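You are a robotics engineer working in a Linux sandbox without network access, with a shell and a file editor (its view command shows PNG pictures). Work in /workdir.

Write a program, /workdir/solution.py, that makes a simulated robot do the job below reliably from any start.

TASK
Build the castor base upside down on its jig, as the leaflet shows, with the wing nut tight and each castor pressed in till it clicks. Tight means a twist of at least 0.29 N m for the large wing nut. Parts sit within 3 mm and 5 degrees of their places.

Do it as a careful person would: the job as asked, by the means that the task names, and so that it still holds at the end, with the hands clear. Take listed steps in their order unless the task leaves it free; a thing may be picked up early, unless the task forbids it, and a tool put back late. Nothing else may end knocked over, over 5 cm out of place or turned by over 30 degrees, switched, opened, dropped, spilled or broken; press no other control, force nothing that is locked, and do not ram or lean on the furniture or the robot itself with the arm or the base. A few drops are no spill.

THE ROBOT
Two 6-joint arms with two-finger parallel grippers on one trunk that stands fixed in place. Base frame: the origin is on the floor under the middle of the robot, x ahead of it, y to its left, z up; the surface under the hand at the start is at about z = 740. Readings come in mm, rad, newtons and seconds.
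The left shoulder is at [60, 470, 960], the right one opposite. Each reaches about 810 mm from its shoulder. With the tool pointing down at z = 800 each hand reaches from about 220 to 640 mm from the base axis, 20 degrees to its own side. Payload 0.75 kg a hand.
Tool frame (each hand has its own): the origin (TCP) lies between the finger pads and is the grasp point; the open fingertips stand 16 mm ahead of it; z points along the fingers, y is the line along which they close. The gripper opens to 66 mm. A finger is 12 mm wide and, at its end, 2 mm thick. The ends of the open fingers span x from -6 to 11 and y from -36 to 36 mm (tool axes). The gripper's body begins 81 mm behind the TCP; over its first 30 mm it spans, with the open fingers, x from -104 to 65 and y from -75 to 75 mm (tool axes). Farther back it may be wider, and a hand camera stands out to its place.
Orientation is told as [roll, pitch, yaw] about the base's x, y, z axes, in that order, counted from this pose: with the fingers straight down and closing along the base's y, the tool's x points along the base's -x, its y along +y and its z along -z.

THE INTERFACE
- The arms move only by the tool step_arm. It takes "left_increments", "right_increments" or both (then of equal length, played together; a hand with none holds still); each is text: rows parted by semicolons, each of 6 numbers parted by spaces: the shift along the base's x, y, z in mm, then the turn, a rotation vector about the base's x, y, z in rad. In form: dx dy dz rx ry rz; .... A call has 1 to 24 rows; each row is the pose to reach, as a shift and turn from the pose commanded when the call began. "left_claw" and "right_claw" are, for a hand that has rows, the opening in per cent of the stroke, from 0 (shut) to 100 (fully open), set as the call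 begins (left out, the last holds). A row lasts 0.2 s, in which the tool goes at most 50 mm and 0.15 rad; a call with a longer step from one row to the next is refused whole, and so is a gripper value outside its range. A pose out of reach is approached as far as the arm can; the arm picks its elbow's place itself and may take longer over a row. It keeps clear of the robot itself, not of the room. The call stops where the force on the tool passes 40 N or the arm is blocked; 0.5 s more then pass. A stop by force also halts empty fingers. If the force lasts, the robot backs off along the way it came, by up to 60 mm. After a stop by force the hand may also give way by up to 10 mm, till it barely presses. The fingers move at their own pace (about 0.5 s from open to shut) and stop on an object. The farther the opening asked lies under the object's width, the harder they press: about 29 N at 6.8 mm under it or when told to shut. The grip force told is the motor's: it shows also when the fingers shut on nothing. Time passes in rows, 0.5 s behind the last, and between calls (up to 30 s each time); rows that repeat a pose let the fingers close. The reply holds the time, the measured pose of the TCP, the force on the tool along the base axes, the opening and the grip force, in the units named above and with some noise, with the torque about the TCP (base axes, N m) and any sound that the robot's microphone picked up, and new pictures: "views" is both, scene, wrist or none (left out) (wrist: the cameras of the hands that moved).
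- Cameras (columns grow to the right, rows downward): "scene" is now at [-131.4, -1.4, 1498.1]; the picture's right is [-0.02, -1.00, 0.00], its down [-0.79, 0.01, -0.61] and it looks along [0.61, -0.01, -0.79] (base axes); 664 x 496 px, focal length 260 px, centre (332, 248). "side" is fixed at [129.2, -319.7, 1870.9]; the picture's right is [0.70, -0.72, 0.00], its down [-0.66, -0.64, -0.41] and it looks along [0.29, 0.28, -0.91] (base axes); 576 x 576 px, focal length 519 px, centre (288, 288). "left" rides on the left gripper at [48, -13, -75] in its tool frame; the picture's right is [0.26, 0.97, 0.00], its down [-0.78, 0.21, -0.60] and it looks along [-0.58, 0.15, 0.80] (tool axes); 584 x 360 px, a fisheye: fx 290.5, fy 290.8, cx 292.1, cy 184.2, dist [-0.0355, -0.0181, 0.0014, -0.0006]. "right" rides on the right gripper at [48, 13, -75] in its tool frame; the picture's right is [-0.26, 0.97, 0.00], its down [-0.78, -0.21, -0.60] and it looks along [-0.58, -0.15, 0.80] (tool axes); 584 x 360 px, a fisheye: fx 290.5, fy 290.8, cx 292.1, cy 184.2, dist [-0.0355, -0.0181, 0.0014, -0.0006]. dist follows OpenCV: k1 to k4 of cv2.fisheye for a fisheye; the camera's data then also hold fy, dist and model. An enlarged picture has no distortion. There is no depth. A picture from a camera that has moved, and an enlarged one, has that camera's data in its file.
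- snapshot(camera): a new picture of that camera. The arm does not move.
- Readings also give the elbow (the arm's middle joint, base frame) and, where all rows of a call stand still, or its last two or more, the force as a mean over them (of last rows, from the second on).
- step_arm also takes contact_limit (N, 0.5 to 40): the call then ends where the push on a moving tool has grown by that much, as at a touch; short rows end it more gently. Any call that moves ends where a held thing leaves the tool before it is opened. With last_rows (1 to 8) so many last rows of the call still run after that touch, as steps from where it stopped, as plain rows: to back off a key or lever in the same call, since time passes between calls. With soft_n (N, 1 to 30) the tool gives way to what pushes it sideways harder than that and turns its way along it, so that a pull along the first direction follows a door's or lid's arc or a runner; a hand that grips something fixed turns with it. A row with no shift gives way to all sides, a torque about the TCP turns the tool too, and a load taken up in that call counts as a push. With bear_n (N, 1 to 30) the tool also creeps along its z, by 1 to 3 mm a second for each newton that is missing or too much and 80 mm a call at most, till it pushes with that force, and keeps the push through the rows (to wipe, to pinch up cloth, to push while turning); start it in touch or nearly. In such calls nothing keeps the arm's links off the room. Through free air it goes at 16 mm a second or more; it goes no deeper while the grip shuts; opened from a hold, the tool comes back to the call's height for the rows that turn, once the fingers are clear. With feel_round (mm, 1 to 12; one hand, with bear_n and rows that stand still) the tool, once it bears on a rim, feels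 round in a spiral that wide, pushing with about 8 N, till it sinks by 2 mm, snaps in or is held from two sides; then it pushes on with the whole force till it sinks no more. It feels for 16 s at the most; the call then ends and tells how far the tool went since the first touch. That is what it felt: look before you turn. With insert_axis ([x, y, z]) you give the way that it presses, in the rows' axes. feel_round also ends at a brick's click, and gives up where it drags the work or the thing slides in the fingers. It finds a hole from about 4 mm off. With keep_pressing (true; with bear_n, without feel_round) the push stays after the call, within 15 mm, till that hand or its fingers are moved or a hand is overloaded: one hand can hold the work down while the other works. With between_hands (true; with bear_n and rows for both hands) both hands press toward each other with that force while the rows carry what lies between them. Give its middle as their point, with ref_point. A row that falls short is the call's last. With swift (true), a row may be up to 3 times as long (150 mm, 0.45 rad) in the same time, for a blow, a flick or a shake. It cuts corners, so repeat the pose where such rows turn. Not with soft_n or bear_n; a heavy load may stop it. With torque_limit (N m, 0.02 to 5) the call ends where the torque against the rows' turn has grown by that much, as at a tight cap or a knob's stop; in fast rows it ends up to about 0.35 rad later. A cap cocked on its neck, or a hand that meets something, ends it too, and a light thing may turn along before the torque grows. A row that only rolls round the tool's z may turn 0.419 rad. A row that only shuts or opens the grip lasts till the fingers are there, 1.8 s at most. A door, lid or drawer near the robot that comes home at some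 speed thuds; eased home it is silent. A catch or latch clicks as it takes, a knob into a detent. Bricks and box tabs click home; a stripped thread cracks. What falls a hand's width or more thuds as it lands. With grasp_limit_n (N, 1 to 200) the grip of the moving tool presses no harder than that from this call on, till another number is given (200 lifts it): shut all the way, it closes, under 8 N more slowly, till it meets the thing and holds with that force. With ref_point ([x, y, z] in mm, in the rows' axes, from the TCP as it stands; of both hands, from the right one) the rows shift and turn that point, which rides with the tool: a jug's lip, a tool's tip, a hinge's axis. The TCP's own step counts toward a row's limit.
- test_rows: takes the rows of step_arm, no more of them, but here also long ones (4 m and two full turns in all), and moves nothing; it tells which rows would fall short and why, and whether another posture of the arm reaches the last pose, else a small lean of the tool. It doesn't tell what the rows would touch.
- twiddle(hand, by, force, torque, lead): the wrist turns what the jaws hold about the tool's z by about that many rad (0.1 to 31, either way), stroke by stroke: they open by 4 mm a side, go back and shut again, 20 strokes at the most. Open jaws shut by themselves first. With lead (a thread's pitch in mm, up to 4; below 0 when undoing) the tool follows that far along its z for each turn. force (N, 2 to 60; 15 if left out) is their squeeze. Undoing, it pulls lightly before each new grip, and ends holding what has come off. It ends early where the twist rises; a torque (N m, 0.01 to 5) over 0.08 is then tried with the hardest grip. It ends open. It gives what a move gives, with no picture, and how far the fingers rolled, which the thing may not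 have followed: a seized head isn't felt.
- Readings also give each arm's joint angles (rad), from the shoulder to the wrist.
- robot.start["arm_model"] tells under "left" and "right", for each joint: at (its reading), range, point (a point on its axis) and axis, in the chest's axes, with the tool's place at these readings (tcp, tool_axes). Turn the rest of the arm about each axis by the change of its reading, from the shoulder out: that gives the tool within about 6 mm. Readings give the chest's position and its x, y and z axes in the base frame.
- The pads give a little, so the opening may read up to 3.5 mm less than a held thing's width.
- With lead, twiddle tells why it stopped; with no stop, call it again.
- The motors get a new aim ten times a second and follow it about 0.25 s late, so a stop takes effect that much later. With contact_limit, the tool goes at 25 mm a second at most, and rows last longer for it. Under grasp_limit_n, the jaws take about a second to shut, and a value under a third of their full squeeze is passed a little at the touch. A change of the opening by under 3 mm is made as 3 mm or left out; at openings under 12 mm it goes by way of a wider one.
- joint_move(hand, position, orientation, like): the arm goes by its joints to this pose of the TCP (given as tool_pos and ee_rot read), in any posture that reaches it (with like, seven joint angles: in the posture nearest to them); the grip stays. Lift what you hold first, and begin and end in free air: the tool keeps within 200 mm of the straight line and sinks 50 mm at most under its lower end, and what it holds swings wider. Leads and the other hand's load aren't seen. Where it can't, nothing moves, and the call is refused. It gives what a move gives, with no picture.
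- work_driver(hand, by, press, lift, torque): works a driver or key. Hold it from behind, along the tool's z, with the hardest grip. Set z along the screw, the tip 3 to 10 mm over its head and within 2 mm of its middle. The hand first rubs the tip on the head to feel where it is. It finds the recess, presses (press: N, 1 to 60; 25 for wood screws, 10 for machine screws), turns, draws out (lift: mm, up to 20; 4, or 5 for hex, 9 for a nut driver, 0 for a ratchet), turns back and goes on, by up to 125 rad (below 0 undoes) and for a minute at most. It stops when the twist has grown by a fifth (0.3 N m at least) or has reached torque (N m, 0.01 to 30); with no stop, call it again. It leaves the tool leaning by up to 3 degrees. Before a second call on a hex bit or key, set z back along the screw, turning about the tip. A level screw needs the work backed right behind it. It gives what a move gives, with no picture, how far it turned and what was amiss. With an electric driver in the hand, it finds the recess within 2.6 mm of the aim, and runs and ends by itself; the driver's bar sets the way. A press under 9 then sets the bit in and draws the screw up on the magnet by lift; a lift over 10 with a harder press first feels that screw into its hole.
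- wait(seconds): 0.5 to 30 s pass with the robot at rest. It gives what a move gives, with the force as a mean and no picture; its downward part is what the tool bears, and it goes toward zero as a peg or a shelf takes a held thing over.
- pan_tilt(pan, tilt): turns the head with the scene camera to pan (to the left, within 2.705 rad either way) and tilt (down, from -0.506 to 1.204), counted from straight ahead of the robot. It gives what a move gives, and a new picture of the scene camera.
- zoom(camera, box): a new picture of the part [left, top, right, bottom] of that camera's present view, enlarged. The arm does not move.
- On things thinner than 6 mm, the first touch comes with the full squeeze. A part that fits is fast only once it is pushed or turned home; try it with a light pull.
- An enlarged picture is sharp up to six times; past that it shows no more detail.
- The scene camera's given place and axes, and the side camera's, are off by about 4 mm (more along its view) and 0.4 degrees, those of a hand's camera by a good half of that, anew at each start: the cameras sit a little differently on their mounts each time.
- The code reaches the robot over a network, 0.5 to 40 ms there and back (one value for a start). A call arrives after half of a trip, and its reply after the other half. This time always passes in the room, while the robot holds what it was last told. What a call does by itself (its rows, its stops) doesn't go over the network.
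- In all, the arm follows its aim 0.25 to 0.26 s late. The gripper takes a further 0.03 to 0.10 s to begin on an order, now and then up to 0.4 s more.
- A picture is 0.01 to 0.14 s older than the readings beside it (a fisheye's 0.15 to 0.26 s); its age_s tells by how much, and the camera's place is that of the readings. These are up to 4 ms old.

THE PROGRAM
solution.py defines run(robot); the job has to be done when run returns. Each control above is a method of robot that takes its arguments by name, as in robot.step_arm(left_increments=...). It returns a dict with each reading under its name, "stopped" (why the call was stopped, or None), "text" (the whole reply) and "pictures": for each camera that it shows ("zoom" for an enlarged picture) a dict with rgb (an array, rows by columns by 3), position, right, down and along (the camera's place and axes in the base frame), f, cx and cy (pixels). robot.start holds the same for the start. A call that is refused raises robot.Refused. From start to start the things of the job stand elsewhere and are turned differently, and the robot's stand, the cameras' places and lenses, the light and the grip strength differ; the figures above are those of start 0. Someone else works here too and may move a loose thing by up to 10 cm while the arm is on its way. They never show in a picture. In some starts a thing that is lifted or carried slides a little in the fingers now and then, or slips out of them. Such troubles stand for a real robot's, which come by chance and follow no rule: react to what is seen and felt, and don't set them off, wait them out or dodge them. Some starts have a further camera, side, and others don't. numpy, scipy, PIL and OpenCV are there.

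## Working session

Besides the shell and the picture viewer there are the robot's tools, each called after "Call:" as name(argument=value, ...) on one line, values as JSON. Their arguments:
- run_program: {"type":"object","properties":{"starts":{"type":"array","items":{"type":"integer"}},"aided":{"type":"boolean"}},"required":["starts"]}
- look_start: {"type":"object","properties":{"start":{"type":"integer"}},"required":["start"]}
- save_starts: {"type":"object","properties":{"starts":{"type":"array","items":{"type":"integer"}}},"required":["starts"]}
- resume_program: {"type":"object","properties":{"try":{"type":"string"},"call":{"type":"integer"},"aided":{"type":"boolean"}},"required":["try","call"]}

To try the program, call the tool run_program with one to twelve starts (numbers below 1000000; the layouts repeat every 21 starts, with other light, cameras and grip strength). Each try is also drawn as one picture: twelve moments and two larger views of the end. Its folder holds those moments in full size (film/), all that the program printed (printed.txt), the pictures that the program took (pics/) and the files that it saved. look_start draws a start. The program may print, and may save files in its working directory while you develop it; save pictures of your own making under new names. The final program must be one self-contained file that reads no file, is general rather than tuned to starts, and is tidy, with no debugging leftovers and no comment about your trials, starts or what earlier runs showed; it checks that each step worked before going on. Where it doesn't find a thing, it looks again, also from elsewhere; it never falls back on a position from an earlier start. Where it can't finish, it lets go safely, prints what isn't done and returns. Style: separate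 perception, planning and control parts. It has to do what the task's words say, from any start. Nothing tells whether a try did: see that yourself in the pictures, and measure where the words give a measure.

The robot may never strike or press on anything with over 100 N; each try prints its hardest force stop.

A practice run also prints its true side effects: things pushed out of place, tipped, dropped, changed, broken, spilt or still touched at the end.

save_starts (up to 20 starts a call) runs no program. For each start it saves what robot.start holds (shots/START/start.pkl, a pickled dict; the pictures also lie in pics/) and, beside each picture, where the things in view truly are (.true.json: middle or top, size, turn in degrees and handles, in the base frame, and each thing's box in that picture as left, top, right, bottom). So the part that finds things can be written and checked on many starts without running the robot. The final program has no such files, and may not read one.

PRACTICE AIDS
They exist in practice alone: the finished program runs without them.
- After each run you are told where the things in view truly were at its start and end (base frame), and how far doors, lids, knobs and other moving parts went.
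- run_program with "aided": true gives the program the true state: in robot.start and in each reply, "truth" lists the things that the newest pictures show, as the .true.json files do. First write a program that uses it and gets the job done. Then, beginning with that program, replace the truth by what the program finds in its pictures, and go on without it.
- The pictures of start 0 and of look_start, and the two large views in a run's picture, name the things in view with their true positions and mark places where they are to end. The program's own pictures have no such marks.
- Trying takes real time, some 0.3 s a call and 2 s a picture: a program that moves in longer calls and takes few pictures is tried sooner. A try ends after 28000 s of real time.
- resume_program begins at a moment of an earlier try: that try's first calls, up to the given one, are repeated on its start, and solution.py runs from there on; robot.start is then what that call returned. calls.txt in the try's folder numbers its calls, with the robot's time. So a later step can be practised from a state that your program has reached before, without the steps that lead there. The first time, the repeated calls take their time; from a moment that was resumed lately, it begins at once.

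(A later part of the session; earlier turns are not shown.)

View /workdir/viz/a.png

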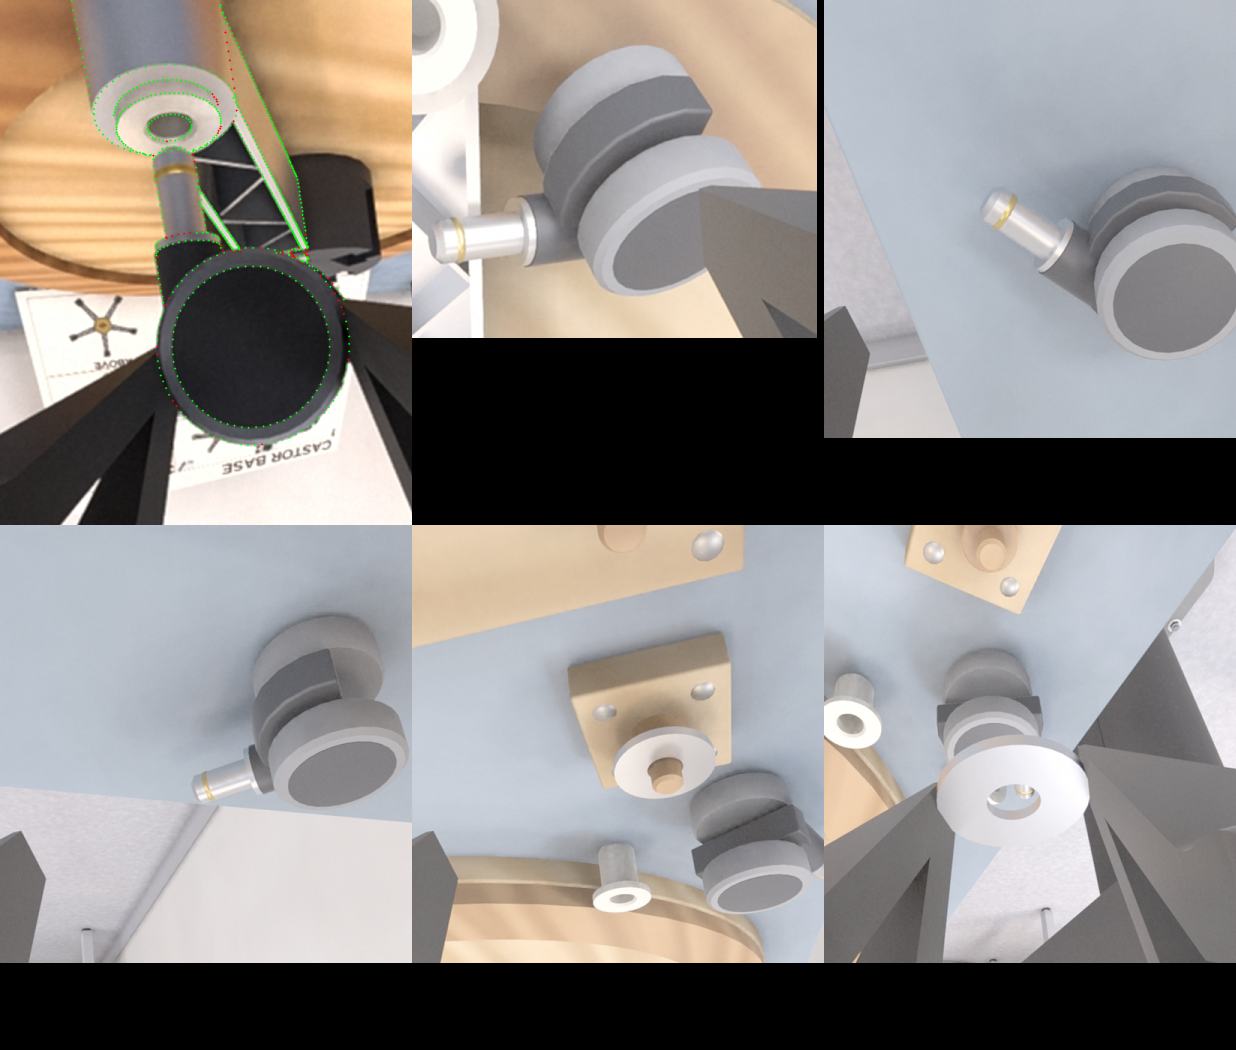

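```bash
cd /workdir; wc -l src/* dev/*.py; ls runs
```

```text
   107 src/00_head.py
    92 src/10_shape.py
   190 src/11_parts.py
   203 src/20_fit.py
    82 src/25_calib.py
    72 src/30_kin.py
   199 src/40_arm.py
    45 dev/base.py
    32 dev/dbg.py
    28 dev/e_1.py
    24 dev/e_2.py
    25 dev/e_3.py
    20 dev/e_4.py
    27 dev/e_5.py
    16 dev/e_6.py
    39 dev/e_7.py
    22 dev/e_8.py
    20 dev/e_cal.py
    35 dev/e_cal2.py
    12 dev/e_fric.py
    30 dev/e_model.py
    18 dev/e_survey.py
    64 dev/h1.py
    57 dev/lib.py
    26 dev/m_cal.py
    25 dev/m_castor.py
    24 dev/m_err.py
    27 dev/m_finger.py
    22 dev/m_fric.py
    11 dev/m_grip.py
    28 dev/m_hub.py
    23 dev/m_hub2.py
    31 dev/m_leg.py
    21 dev/m_rack.py
    31 dev/m_rack2.py
    56 dev/m_small.py
    66 dev/old_kin.py
    30 dev/sim.py
     9 dev/t.py
     6 dev/t1.py
    19 dev/t2.py
    33 dev/tools.py
     5 dev/v1.py
    55 dev/xb.py
  2007 total
002_start0
003_start0
003_start1
003_start2
003_start3
003_start4
003_start5
003_start6
003_start7
003_start8
003_start9
004_start0
005_start0
005_start2
006_start0
006_start1
007_start1
008_start0
009_start0
010_start0
011_start0
012_start0
013_start0
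014_start0
015_start0
016_start0
```

```bash
cd /workdir; cat src/00_head.py src/10_shape.py src/11_parts.py
```

```text
"""Builds the five-legged castor base upside down on its jig, in the leaflet's order.

Parts of the program: geometry, part models, perception, planning, control and the job itself.
Lengths are in mm and angles in rad; a pose is a 4 x 4 matrix in the robot's base frame.
"""
import itertools
import math

import cv2
import numpy as np
from scipy.spatial import ConvexHull
from scipy.spatial.transform import Rotation

# ======================================================================================
# Geometry
# ======================================================================================

EX, EY, EZ = np.eye(3)
DEG = math.pi / 180
DOWN = np.diag([-1.0, 1.0, -1.0])       # the tool's axes with the fingers straight down


def unit(v):
    v = np.asarray(v, float)
    return v / np.maximum(np.linalg.norm(v, axis=-1, keepdims=True), 1e-12)


def norm(v):
    return float(np.linalg.norm(v))


def wrap(angle):
    return (angle + math.pi) % (2 * math.pi) - math.pi


def rot(vector):
    """The rotation matrix of a rotation vector."""
    return cv2.Rodrigues(np.array(vector, float))[0]


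def rotvec(matrix):
    return Rotation.from_matrix(matrix[:3, :3]).as_rotvec()


def frame(rotation=None, at=(0, 0, 0)):
    pose = np.eye(4)
    if rotation is not None:
        pose[:3, :3] = rotation
    pose[:3, 3] = at
    return pose


def shift(*xyz):
    return frame(at=xyz[0] if len(xyz) == 1 else xyz)


def turn(axis, angle):
    return frame(rot(np.asarray(axis, float) * angle))


def inverse(pose):
    return frame(pose[:3, :3].T, -pose[:3, :3].T @ pose[:3, 3])


def apply(pose, points):
    return np.asarray(points, float) @ pose[:3, :3].T + pose[:3, 3]


def raised(pose, height):
    return shift(0, 0, height) @ pose


def heading(vector):
    return math.atan2(vector[1], vector[0])


def angle_between(a, b):
    return math.acos(float(np.clip(unit(a) @ unit(b), -1, 1)))


def swing(a, b):
    """The smallest rotation that takes direction a to direction b."""
    return rot(unit(np.cross(a, b)) * angle_between(a, b))


def twist(step):
    """The pose that a shift and a rotation vector (six numbers) stand for."""
    return frame(rot(step[3:]), step[:3])


def untwist(pose):
    return np.r_[pose[:3, 3], rotvec(pose)]


def difference(goal, pose):
    """The shift and rotation vector, along the base's axes, from pose to goal."""
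    return np.r_[goal[:3, 3] - pose[:3, 3], rotvec(goal[:3, :3] @ pose[:3, :3].T)]


def stepped(pose, step):
    """The pose after a shift and a turn about its origin, both along the base's axes."""
    return frame(rot(step[3:]) @ pose[:3, :3], pose[:3, 3] + step[:3])


def blend(a, b, share):
    return stepped(a, difference(b, a) * share)


# ======================================================================================
# Part models
# ======================================================================================

class Solid:
    """A convex piece of a thing."""

    def __init__(self, points):
        points = np.asarray(points, float)
        hull = ConvexHull(points)
        self.points = points[hull.vertices]
        self.planes = np.unique(hull.equations.round(5), axis=0)
        self.centre = (self.points.min(0) + self.points.max(0)) / 2
        self.radius = float(np.linalg.norm(self.points - self.centre, axis=1).max())


class Shape:
    """A rigid thing: its sharp edges and round walls for the eye, and its convex pieces."""

    def __init__(self, step=2.0):
        self.step = step
        self.edges = np.zeros((0, 12))      # place, tangent and the normals of the two faces
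        self.walls = np.zeros((0, 9))       # place on the axis, axis, radius, its slope, spare
        self.solids = []

    def line(self, a, b, normal_a, normal_b):
        a, b = np.array(a, float), np.array(b, float)
        count = max(1, round(norm(b - a) / self.step + 0.013))
        places = a + np.outer((np.arange(count) + 0.5) / count, b - a)
        rest = np.r_[unit(b - a), unit(normal_a), unit(normal_b)]
        self.edges = np.vstack([self.edges, np.c_[places, np.tile(rest, (count, 1))]])

    def outline(self, corners, z, facing=1, closed=True):
        """The level edges of an anticlockwise outline; z may be one height for each corner."""
        corners = np.c_[corners, np.broadcast_to(z, len(corners))]
        for a, b in list(zip(corners, np.roll(corners, -1, 0)))[:None if closed else -1]:
            self.line(a, b, facing * EZ, np.cross(b - a, EZ))

    def upright(self, before, corner, after, low, high):
        """The upright edge at a corner of an anticlockwise outline."""
        a, b, c = (np.r_[p, 0.0] for p in (before, corner, after))
        self.line(b + low * EZ, b + high * EZ, np.cross(b - a, EZ), np.cross(c - b, EZ))

    def ring(self, radius, z, facing=1, outward=1, base=np.eye(4), arc=(0, 2 * math.pi)):
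        count = max(3, round(radius * (arc[1] - arc[0]) / self.step + 0.013))
        angles = arc[0] + (np.arange(count) + 0.5) / count * (arc[1] - arc[0])
        radial = np.c_[np.cos(angles), np.sin(angles), 0 * angles]
        axes = base[:3, :3].T
        rows = np.c_[apply(base, radial * radius + z * EZ), np.cross(EZ, radial) @ axes,
                     np.tile(facing * EZ @ axes, (count, 1)), outward * radial @ axes]
        self.edges = np.vstack([self.edges, rows])

    def wall(self, radius, low, high, base=np.eye(4), top_radius=None):
        """A round wall, seen by its two outlines."""
        slope = 0 if top_radius is None else (top_radius - radius) / (high - low)
        count = max(1, round((high - low) / self.step + 0.013))
        rise = (np.arange(count) + 0.5) / count * (high - low)
        rows = np.c_[apply(base, np.outer(low + rise, EZ)), np.tile(base[:3, 2], (count, 1)),
                     radius + slope * rise, np.full(count, slope), np.zeros(count)]
        self.walls = np.vstack([self.walls, rows])

    def drum(self, radius, low, high, base=np.eye(4), top_radius=None, sides=16):
        angles = np.arange(sides) * 2 * math.pi / sides
        circle = np.c_[np.cos(angles), np.sin(angles), 0 * angles]
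        points = np.r_[circle * radius + low * EZ, circle * (top_radius or radius) + high * EZ]
        self.solids.append(Solid(apply(base, points)))

    def block(self, xs, ys, zs, base=np.eye(4)):
        self.solids.append(Solid(apply(base, list(itertools.product(xs, ys, zs)))))

    def facing(self, eye):
        """The edge samples that face an eye in the thing's frame: places, tangents, numbers."""
        sight = unit(eye - self.edges[:, :3])
        front = np.maximum((sight * self.edges[:, 6:9]).sum(1), (sight * self.edges[:, 9:]).sum(1))
        keep = np.flatnonzero(front > 0.05)
        places, tangents, numbers = [self.edges[keep, :3]], [self.edges[keep, 3:6]], [keep]
        if len(self.walls):
            centre, axis = self.walls[:, :3], self.walls[:, 3:6]
            radius, slope = self.walls[:, 6:7], self.walls[:, 7:8]
            rise = ((eye - centre) * axis).sum(1, keepdims=True)
            across = eye - centre - rise * axis
            cosine = (radius + slope * rise) / np.linalg.norm(across, axis=1, keepdims=True)
            keep = np.flatnonzero(abs(cosine[:, 0]) < 0.9)
            sine = np.sqrt(np.maximum(1 - cosine ** 2, 0))
            for k, side in enumerate((1, -1)):
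                radial = unit(across) * cosine + side * sine * np.cross(axis, unit(across))
                places.append((centre + radial * radius)[keep])
                tangents.append(unit(axis + radial * slope)[keep])
                numbers.append(keep + len(self.edges) + k * len(self.walls))
        return np.vstack(places), np.vstack(tangents), np.concatenate(numbers)


TABLE = 740.0                               # the work top's height
HUB_TOP, STUD_TOP, JIG_FLOOR, SLOT_FLOOR = 62.0, 89.0, 12.0, 22.0       # above the work top
SLOT_ANGLES = [k * 72 * DEG for k in (0, 1, -1, 2, -2)]


def hub_shape():
    """The hub on its jig. Origin: on the work top under the stud; x: along one slot."""
    hub = Shape(2.5)
    radius, back, front, wide, neck = 57.9, 33.25, 47.0, 15.93, 8.93
    mouth, gap = math.sqrt(radius ** 2 - neck ** 2), math.asin(neck / radius)
    slot = np.array([(mouth - 2, -neck - 10), (mouth, -neck), (front, -neck), (front, -wide),
                     (back, -wide), (back, wide), (front, wide), (front, neck), (mouth, neck),
                     (mouth - 2, neck + 10)])
    for angle in SLOT_ANGLES:
        corners = slot @ rot(EZ * angle)[:2, :2].T
        hub.outline(corners[1:-1], HUB_TOP, closed=False)
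        hub.ring(radius, HUB_TOP, arc=(angle + gap, angle + 72 * DEG - gap))
        hub.upright(*corners[:3], SLOT_FLOOR, HUB_TOP)
        hub.upright(*corners[-3:], SLOT_FLOOR, HUB_TOP)
    hub.ring(radius, JIG_FLOOR, facing=-1)
    hub.wall(radius, JIG_FLOOR, HUB_TOP)
    hub.drum(radius - 0.5, 0, HUB_TOP, sides=25)
    hub.wall(4.85, HUB_TOP + 1, STUD_TOP - 1.5)
    hub.ring(4.0, STUD_TOP)
    hub.drum(4.9, HUB_TOP, STUD_TOP)
    hub.step = 7.0
    hub.ring(213.7, 21.7)
    hub.ring(172.4, 21.7, outward=-1)
    hub.ring(172.4, JIG_FLOOR, facing=-1, outward=-1)
    hub.ring(215.6, 0, facing=-1)
    return hub



def finger_shape(side):
    """One finger, in the tool's axes, where it stands when the gripper is shut."""
    finger = Shape(1.5)
    near, far, heel, apex, knee, back, ridge = np.array(
        [(8.5, 0.35, 16.65), (-0.95, 0, 15.85), (-22.2, 5.75, -45), (2.3, 1.65, 0),
         (10.35, 5.4, -40), (8.5, 1.9, 16.65), (18.45, 20.15, -30)]) * [1, side, 1]
    for a, b in ((near, far), (far, heel), (apex, knee), (back, ridge)):
        finger.line(a, b, -side * EY, -side * EY)
    root = np.array([(27, 6, -45), (27, 20, -45), (-22, 20, -45), (-1, 2, 16)]) * [1, side, 1]
    finger.solids.append(Solid([near, far, heel, back, ridge, *root]))
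    return finger


FINGERS = {side: finger_shape(side) for side in (1, -1)}
HUB = hub_shape()


LEG_SEAT, SOCKET, SOCKET_TOP = 122.5, 72.0, 38.4    # a leg's middle from the stud; along and up a leg


def leg_shape():
    """A leg. Origin: the middle of its underside; x: from the T-shaped head to the socket."""
    leg = Shape(2.0)
    half = [(59, 13.08, 27.6), (-63.03, 18.03, 40), (-63.03, 8.6, 40), (-75.83, 8.6, 40),
            (-75.83, 15.47, 40), (-89, 15.47, 40)]
    corners = np.array(half + [(x, -y, z) for x, y, z in half[::-1]])
    leg.outline(corners[:, :2], corners[:, 2], closed=False)
    leg.outline(corners[:, :2], 3.8, -1, closed=False)
    for k in (1, 4, 5, 6, 7, 10):
        leg.upright(*corners[k - 1:k + 2, :2], 3.8, 40)
    near, far, mirror = np.array([-59.8, 14.7, 39.7]), np.array([56, 10.0, 27.9]), [1, -1, 1]
    for a, b in ((near, far), (near * mirror, far * mirror), (near, near * mirror)):
        leg.line(a, b, EZ, EZ)
    socket = shift(SOCKET, 0, 0)
    leg.ring(16.93, SOCKET_TOP, base=socket)
    leg.ring(9.45, SOCKET_TOP, outward=-1, base=socket)
    leg.ring(16.93, 3.8, -1, base=socket, arc=(-2.3, 2.3))
    leg.wall(16.93, 3.8, SOCKET_TOP, socket)
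    leg.drum(16.93, 0, SOCKET_TOP, socket)
    leg.block((-89, -75.83), (-15.47, 15.47), (0, 40))
    leg.block((-75.83, -63.03), (-8.6, 8.6), (0, 40))
    leg.solids.append(Solid([(x, y * side, z * up) for x, y, z in half[:2]
                             for side in (1, -1) for up in (0, 1)]))
    return leg


STEM, AXLE = 21.3, np.array([14.1, 0.0, 29.0])      # a castor's stem length and its axle's middle


def castor_shape():
    """A castor. Origin: on the stem, under its collar; z: away from the stem's tip; y: the axle."""
    castor = Shape(1.5)
    castor.wall(5.02, 1.6 - STEM, 0)
    castor.ring(3.4, -STEM, -1)
    castor.ring(5.02, 1.6 - STEM, -1)
    castor.drum(5.02, 1 - STEM, 0, sides=10)
    castor.ring(8.0, 0, -1)
    castor.ring(8.0, 1.7)
    castor.wall(8.4, 2.2, 14)
    castor.drum(8.2, 0, 25, sides=12)
    for side in (1, -1):
        wheel = shift(AXLE) @ turn(EX, -side * math.pi / 2)
        castor.ring(16.07, 21.2, base=wheel)
        castor.ring(20, 19.56, base=wheel)
        castor.ring(20, 10, -1, base=wheel)
        castor.wall(20, 10, 19.56, wheel)
        castor.ring(22.7, 5.45, base=wheel, arc=sorted((-0.25 * side, 1.6 * side)))
        castor.drum(20, 10, 19.56, wheel, sides=20)
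        castor.drum(20, 19.56, 21.2, wheel, 18.5, sides=12)
    arc = np.linspace(-0.25, 1.8, 8)
    hood = np.r_[np.c_[np.cos(arc), 0 * arc, -np.sin(arc)] * 22.7, [[0, 0, 5]]] + AXLE
    castor.solids.append(Solid(np.r_[hood + 5.45 * EY, hood - 5.45 * EY]))
    return castor


BUSH_TOP, FLANGE = 25.0, 2.7


def bush_shape():
    """A bush. Origin: the middle of its narrow end; z: toward the flange."""
    bush = Shape(1.3)
    bush.ring(12.5, BUSH_TOP)
    bush.ring(12.5, BUSH_TOP - FLANGE, -1)
    bush.drum(12.5, BUSH_TOP - FLANGE, BUSH_TOP, sides=20)
    bush.ring(6.5, BUSH_TOP, outward=-1)
    bush.wall(8.02, 1.8, BUSH_TOP - FLANGE)
    bush.ring(8.02, 1.8, -1)
    bush.ring(5.3, 0, -1, outward=-1)
    bush.drum(8.02, 0.3, BUSH_TOP - FLANGE)
    return bush


def nut_shape():
    """The wing nut. Origin: the middle of its seat; x: along the wings."""
    nut = Shape(1.3)
    nut.ring(11.5, 14.15)
    nut.ring(5.3, 14.15, outward=-1)
    nut.wall(11.5, 0, 14.15)
    nut.ring(11.5, 0, -1)
    nut.drum(11.5, 0, 14.15)
    wing = [(9.6, 2.8), (19.2, 6.2), (24.8, 16), (24, 24.7), (16.4, 24.85), (8, 12.6)]
    for side in (1, -1):
        nut.solids.append(Solid([(x * side, y, z) for x, z in wing for y in (2.33, -2.33)]))
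        for ((x0, z0), (x1, z1)), y in itertools.product(zip(wing, wing[1:]), (2.33, -2.33)):
            nut.line((x0 * side, y, z0), (x1 * side, y, z1), ((z1 - z0) * side, 0, x0 - x1), (0, y, 0))
    return nut


WASHER_TOP, WASHER_REST = 2.5, 22.3                 # its thickness, and its height on its stand


def washer_shape():
    washer = Shape(1.5)
    washer.ring(15, WASHER_TOP)
    washer.ring(15, 0, -1)
    washer.ring(5.3, WASHER_TOP, outward=-1)
    for k in range(6):
        washer.block((5.3, 14), (-5.3, 5.3), (0, WASHER_TOP), turn(EZ, k * math.pi / 3))
    return washer


def stand_shape():
    """The washer's stand."""
    stand = Shape(2.0)
    corners = np.array([(1, 1), (-1, 1), (-1, -1), (1, -1)]) * 21.85
    stand.outline(corners, 11.75)
    stand.outline(corners, 0, -1)
    stand.block((-21.85, 21.85), (-21.85, 21.85), (0, 11.75))
    stand.wall(11.5, 11.75, WASHER_REST)
    stand.drum(11.5, 11.75, WASHER_REST)
    stand.ring(4.6, 30.3)
    stand.drum(4.6, WASHER_REST, 30.3, sides=10)
    return stand


DISC_TOP = 16.0


def disc_shape():
    """The clamp disc. Origin: the middle of its flat side; z: toward the boss."""
    disc = Shape(2.5)
    disc.ring(52, 3.8)
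    disc.ring(52, 0, -1)
    disc.drum(52, 0, 3.8, sides=32)
    disc.step = 1.5
    disc.ring(20, DISC_TOP)
    disc.ring(20, 3.8, -1)
    disc.wall(20, 3.8, DISC_TOP)
    disc.drum(20, 3.8, DISC_TOP, sides=24)
    disc.ring(5.4, DISC_TOP, outward=-1)
    return disc


LEG, CASTOR, BUSH, NUT = leg_shape(), castor_shape(), bush_shape(), nut_shape()
WASHER, STAND, DISC = washer_shape(), stand_shape(), disc_shape()
```

```bash
cd /workdir; cat src/20_fit.py src/25_calib.py
```

```text
# ======================================================================================
# Perception
# ======================================================================================

class Body:
    """A pose that a fit may adjust, with the spread of its first guess along its own axes."""

    def __init__(self, pose, spread=None, shape=None):
        self.pose, self.guess, self.shape = pose.copy(), pose.copy(), shape
        self.spread = None if spread is None else np.asarray(spread, float)
        if self.spread is not None and self.spread.ndim == 1:
            self.spread = np.diag(self.spread ** 2)
        self.covariance = self.spread
        self.support, self.seen = 0.0, 0


def level_spread(pose, across, up, lean, spin):
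    """The covariance, along a pose's own axes, of spreads that are given along the base's."""
    axes = np.kron(np.eye(2), pose[:3, :3].T)
    return axes @ np.diag(np.square([across, across, up, lean, lean, spin])) @ axes.T


class View:
    """A picture without distortion, and the camera that took it."""

    def __init__(self, picture, camera=None):
        self.rgb = np.asarray(picture["rgb"])
        axes = np.c_[picture["right"], picture["down"], picture["along"]]
        self.told = frame(Rotation.from_matrix(axes).as_matrix(), picture["position"])
        self.camera = camera or Body(self.told)
        self.f, self.centre = picture["f"], np.array([picture["cx"], picture["cy"]]) - 0.5
        self.size = np.array(self.rgb.shape[1::-1])
        self.covers = []                    # (shape, pose) of what stands in the way
        self.tensors = {}

    def project(self, points):
        local = apply(inverse(self.camera.pose), points)
        return local[..., :2] / np.maximum(local[..., 2:], 1.0) * self.f + self.centre

    def on_level(self, pixels, z):
        """Where the rays through these pixels meet a level plane."""
        pixels = np.asarray(pixels, float)
        rays = np.concatenate([(pixels - self.centre) / self.f, np.ones_like(pixels[..., :1])], -1)
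        rays = rays @ self.camera.pose[:3, :3].T
        return self.camera.pose[:3, 3] + rays * (z - self.camera.pose[2, 3]) / rays[..., 2:]

    def contains(self, pixels, margin=0):
        return ((pixels >= margin) & (pixels <= self.size - 1 - margin)).all(-1)

    def tensor(self, blur):
        """The products of the colour gradients, relative to the brightness round about."""
        if blur not in self.tensors:
            smooth = cv2.GaussianBlur(self.rgb.astype(np.float32), (0, 0), blur)
            light = cv2.GaussianBlur(smooth.mean(2), (0, 0), 4 + 2 * blur) + 40
            gain = (math.hypot(blur, 0.9) / 8 / light)[..., None]
            gx = cv2.Sobel(smooth, -1, 1, 0) * gain
            gy = cv2.Sobel(smooth, -1, 0, 1) * gain
            self.tensors[blur] = np.dstack([(gx * gx).mean(2), (gx * gy).mean(2), (gy * gy).mean(2)])
        return self.tensors[blur]

    def contrast(self, pixels, normals, blur):
        """How strong an edge with these normals is at these pixels (samples x places x 2)."""
        tensor = cv2.remap(self.tensor(blur), pixels.astype(np.float32), None, cv2.INTER_LINEAR)
        x, y = normals[:, :1], normals[:, 1:]
        across = tensor[..., 0] * x * x + 2 * tensor[..., 1] * x * y + tensor[..., 2] * y * y
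        along = tensor[..., 0] + tensor[..., 2] - across
        return np.sqrt(np.maximum(across - 3 * along, 0))


def hidden(eye, points, covers):
    """Which of the points a convex piece of the covers, (shape, pose) each, hides from the eye."""
    result = np.zeros(len(points), bool)
    for shape, pose in covers:
        back = inverse(pose)
        start = apply(back, eye)
        rays = apply(back, points) - start
        lengths = np.linalg.norm(rays, axis=1)
        for solid in shape.solids:
            to_centre = solid.centre - start
            reach = rays @ to_centre / lengths
            near = np.flatnonzero((to_centre @ to_centre - reach ** 2 < solid.radius ** 2) & ~result)
            if not len(near):
                continue
            height = solid.planes[:, :3] @ start + solid.planes[:, 3] + 0.3
            rate = rays[near] @ solid.planes[:, :3].T
            cross = -height / np.where(abs(rate) < 1e-9, 1e-9, rate)
            enter = np.where(rate < 0, cross, 0).max(1)
            leave = np.where(rate >= 0, cross, 1).min(1)
            result[near] = enter < np.minimum(leave, 1)
    return result


def visible_edges(view, body, others=()):
    """The edge samples of a body that the view shows: places, tangents (own frame), numbers."""
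    eye = view.camera.pose[:3, 3]
    places, tangents, numbers = body.shape.facing(apply(inverse(body.pose), eye))
    world = apply(body.pose, places)
    ahead = (world - eye) @ view.camera.pose[:3, 2] > 10
    keep = np.flatnonzero(ahead & view.contains(view.project(world), 3))
    covers = [(b.shape, b.pose) for b in dict.fromkeys([body, *others])]
    covers += [(s, view.camera.pose @ p if mounted else p) for s, p, mounted in view.covers]
    keep = keep[~hidden(eye, world[keep], covers)]
    return places[keep], tangents[keep], numbers[keep]


def edge_pixels(view, body, places, tangents):
    """Where edge samples lie in the picture, their normals there and their camera coordinates."""
    relative = inverse(view.camera.pose) @ body.pose
    local = apply(relative, places)
    along = tangents @ relative[:3, :3].T
    flat = local[:, :2] / local[:, 2:]
    way = unit(along[:, :2] - flat * along[:, 2:])
    return flat * view.f + view.centre, np.c_[-way[:, 1], way[:, 0]], local


FAINT = 0.018       # the contrast at which an edge counts half


def match_edges(view, pixels, normals, width):
    """The offset of the picture's edge from each sample along its normal, and its trust."""
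    blur = 0.7 if width < 3 else 1.2
    steps = np.arange(-math.ceil(2.5 * width) - 1, math.ceil(2.5 * width) + 2.0)
    profile = view.contrast(pixels[:, None] + normals[:, None] * steps[:, None], normals, blur)
    left, middle, right = profile[:, :-2], profile[:, 1:-1], profile[:, 2:]
    peak = (middle > left) & (middle >= right)
    offsets = steps[1:-1] + peak * (left - right) / np.minimum(2 * (left - 2 * middle + right), -1e-9)
    rivals = cv2.dilate(profile, np.ones((1, 7), np.uint8))[:, 1:-1]
    strength = peak * middle ** 2 / (middle ** 2 + FAINT ** 2 + (0.3 * rivals) ** 2)
    weight = strength ** 2 * np.exp(-0.5 * (offsets / width) ** 2)
    total = weight.sum(1)
    return (weight * offsets).sum(1) / np.maximum(total, 1e-9), total / (total + 0.15)


def fit(sightings, widths=(5, 3, 2, 1.3, 1, 1)):
    """Adjusts the free bodies and cameras till the models' edges lie on the pictures' edges.

    sightings is a list of (view, bodies). Each body is left with its covariance, the number of
    its edge samples that were in sight and the share of them that found an edge.
    """
    bodies = dict.fromkeys(b for view, group in sightings for b in (view.camera, *group))
    free = [b for b in bodies if b.spread is not None]
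    slots = {b: slice(6 * i, 6 * i + 6) for i, b in enumerate(free)}
    samples = {}
    for count, width in enumerate(widths):
        normal, pull = np.zeros((6 * len(free),) * 2), np.zeros(6 * len(free))
        for body in free:
            weight = np.linalg.inv(body.spread)
            normal[slots[body], slots[body]] = weight
            pull[slots[body]] = weight @ untwist(inverse(body.pose) @ body.guess)
        trusts = {b: [] for b in bodies}
        for view, group in sightings:
            for body in group:
                if count % 2 == 0:
                    samples[view, body] = visible_edges(view, body, group)
                places, tangents, _ = samples[view, body]
                if not len(places):
                    continue
                pixels, normals, local = edge_pixels(view, body, places, tangents)
                offsets, trust = match_edges(view, pixels, normals, width)
                trusts[body].append(trust)
                slope = np.c_[normals, -(normals * local[:, :2]).sum(1) / local[:, 2]]
                slope *= view.f / local[:, 2:]
                jacobian = np.zeros((len(places), len(pull)))
                if view.camera in slots:
                    jacobian[:, slots[view.camera]] = np.c_[-slope, np.cross(slope, local)]
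                if body in slots:
                    own = slope @ (view.camera.pose[:3, :3].T @ body.pose[:3, :3])
                    jacobian[:, slots[body]] = np.c_[own, np.cross(places, own)]
                weighted = jacobian.T * (trust / (1.5 * width ** 2))
                normal += weighted @ jacobian
                pull += weighted @ offsets
        covariance = np.linalg.inv(normal) if free else normal
        step = covariance @ pull
        for body in free:
            body.pose = body.pose @ twist(step[slots[body]])
            body.covariance = covariance[slots[body], slots[body]]
    for body, parts in trusts.items():
        body.seen = sum(map(len, parts))
        body.support = float(np.concatenate(parts).mean()) if parts else 0.0


def best_offset(view, bodies, reach):
    """The shift in the picture, up to reach pixels, that lays the bodies' edges best on its edges."""
    found = [edge_pixels(view, b, *visible_edges(view, b, bodies)[:2])[:2] for b in bodies]
    pixels, normals = (np.vstack(part) for part in zip(*found))
    if len(pixels) < 8:
        return np.zeros(2), 0.0
    thin = slice(None, None, 1 + len(pixels) // 300)
    pitch = max(1.5, reach / 14)
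    steps = np.arange(-round(reach / pitch), round(reach / pitch) + 1) * pitch
    grid = np.stack(np.meshgrid(steps, steps), -1).reshape(-1, 2)
    contrast = view.contrast(pixels[thin, None] + grid, normals[thin], 1.2 if pitch < 3 else 2.0)
    score = (contrast ** 2 / (contrast ** 2 + (2 * FAINT) ** 2)).mean(0)
    best = np.argmax(score * (1 - 0.15 * (grid ** 2).sum(1) / reach ** 2))
    return grid[best], float(score[best])


def aim_camera(view, bodies, reach):
    """Turns the view's camera so that the bodies fall where the picture shows them."""
    offset, _ = best_offset(view, bodies, reach)
    view.camera.pose = view.camera.pose @ frame(rot(np.array([offset[1], -offset[0], 0]) / view.f))



def find_mount(view, mount, fingers):
    """The camera's pose in the tool's frame, from the fingers' outlines in its picture."""
    own = View.__new__(View)
    own.__dict__.update(view.__dict__, covers=[])
    own.camera = Body(mount, [2.5, 2.5, 2.5, 0.004, 0.004, 0.004])
    offset = best_offset(own, fingers, 0.06 * own.f)[0] / own.f
    own.camera.pose = mount @ shift(*(-90 * offset), 0)
    fit([(own, fingers)])
    return own.camera if min(finger.support for finger in fingers) > 0.4 else None


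def find_camera(view, hub, doubt):
    """Fits the view's camera, whose aim may be off by up to doubt, to the hub on its jig."""
    told, best = view.camera.pose, (0.0, None)
    for roll in (0.0, 0.05, -0.05, 0.1, -0.1)[:1 + 2 * round(doubt / 0.1)]:
        view.camera = Body(told, [20, 20, 20, 0.1, 0.1, 0.1])
        view.camera.pose = told @ turn(EZ, roll)
        aim_camera(view, [hub], doubt * view.f)
        fit([(view, [hub])], (8, 6, 4, 3, 2, 1.3, 1, 1))
        best = max(best, (hub.support, view.camera), key=lambda pair: pair[0])
        if best[0] > 0.72:
            break
    view.camera = best[1]
    return best[0] > 0.55


class Calibration:
    """Learns how the arms truly stand, and where the hub is, from their cameras' pictures of it.

    The unknowns of each arm are its joints' offsets, its base and its camera's mount.
    """

    ARM = [3 * DEG] * 6 + [1.5] * 3 + [0.15 * DEG] * 3 + [2.5] * 3 + [0.25 * DEG] * 3
    HUB = [15, 15, 0.1, 1e-4, 1e-4, 0.1]
    NOISE = np.diag(np.square([0.4] * 3 + [0.1 * DEG] * 3))

    def __init__(self, arms, hub):
        self.arms, self.hub, self.hub_guess = arms, hub, hub.pose.copy()
        self.mounts = [arm.mount for arm in arms]
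        self.spread = np.array(self.ARM * len(arms) + self.HUB)
        self.errors = np.zeros(len(self.spread))
        self.sightings = []

    def add(self, arm, camera, of_hub):
        """Notes a fitted camera: its pose in the hub's world, or in the tool's frame."""
        seen = inverse(self.hub.pose) @ camera.pose if of_hub else camera.pose
        noise = camera.covariance + self.NOISE * (1 if of_hub else 0.5)
        self.sightings.append((arm, arm.q if of_hub else None, seen,
                               np.linalg.cholesky(np.linalg.inv(noise)).T))

    def adopt(self, errors):
        for arm, mount, own in zip(self.arms, self.mounts, errors[:-6].reshape(-1, 18)):
            shoulder = arm.chain.shoulder
            arm.chain.offsets = own[:6]
            arm.chain.base = shift(shoulder) @ twist(own[6:12]) @ shift(-shoulder)
            arm.mount = mount @ twist(own[12:])
        self.hub.pose = self.hub_guess @ twist(errors[-6:])

    def misses(self, errors):
        self.adopt(errors)
        back = inverse(self.hub.pose)
        return np.array([weight @ untwist(inverse(seen) @ (
            arm.mount if q is None else back @ arm.chain.forward(q) @ arm.mount))
            for arm, q, seen, weight in self.sightings])

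    def solve(self):
        """Adopts the errors that explain the sightings best; gives each sighting's miss."""
        for _ in range(3):
            misses = self.misses(self.errors)
            slopes = np.stack([self.misses(self.errors + step * 1e-3) - misses
                               for step in np.diag(self.spread)], -1) * 1e3
            step = np.zeros(len(self.spread))
            for count in range(4):
                left = np.linalg.norm(misses + slopes @ step, axis=1)
                trust = 1 / np.sqrt(1 + (left / 4) ** 2) if count else np.ones(len(left))
                rows = (slopes * trust[:, None, None]).reshape(-1, len(step))
                step = -np.linalg.solve(rows.T @ rows + np.eye(len(step)), self.errors / self.spread
                                        + rows.T @ (misses * trust[:, None]).ravel())
            self.errors = self.errors + step * self.spread
        return np.linalg.norm(self.misses(self.errors), axis=1)
```

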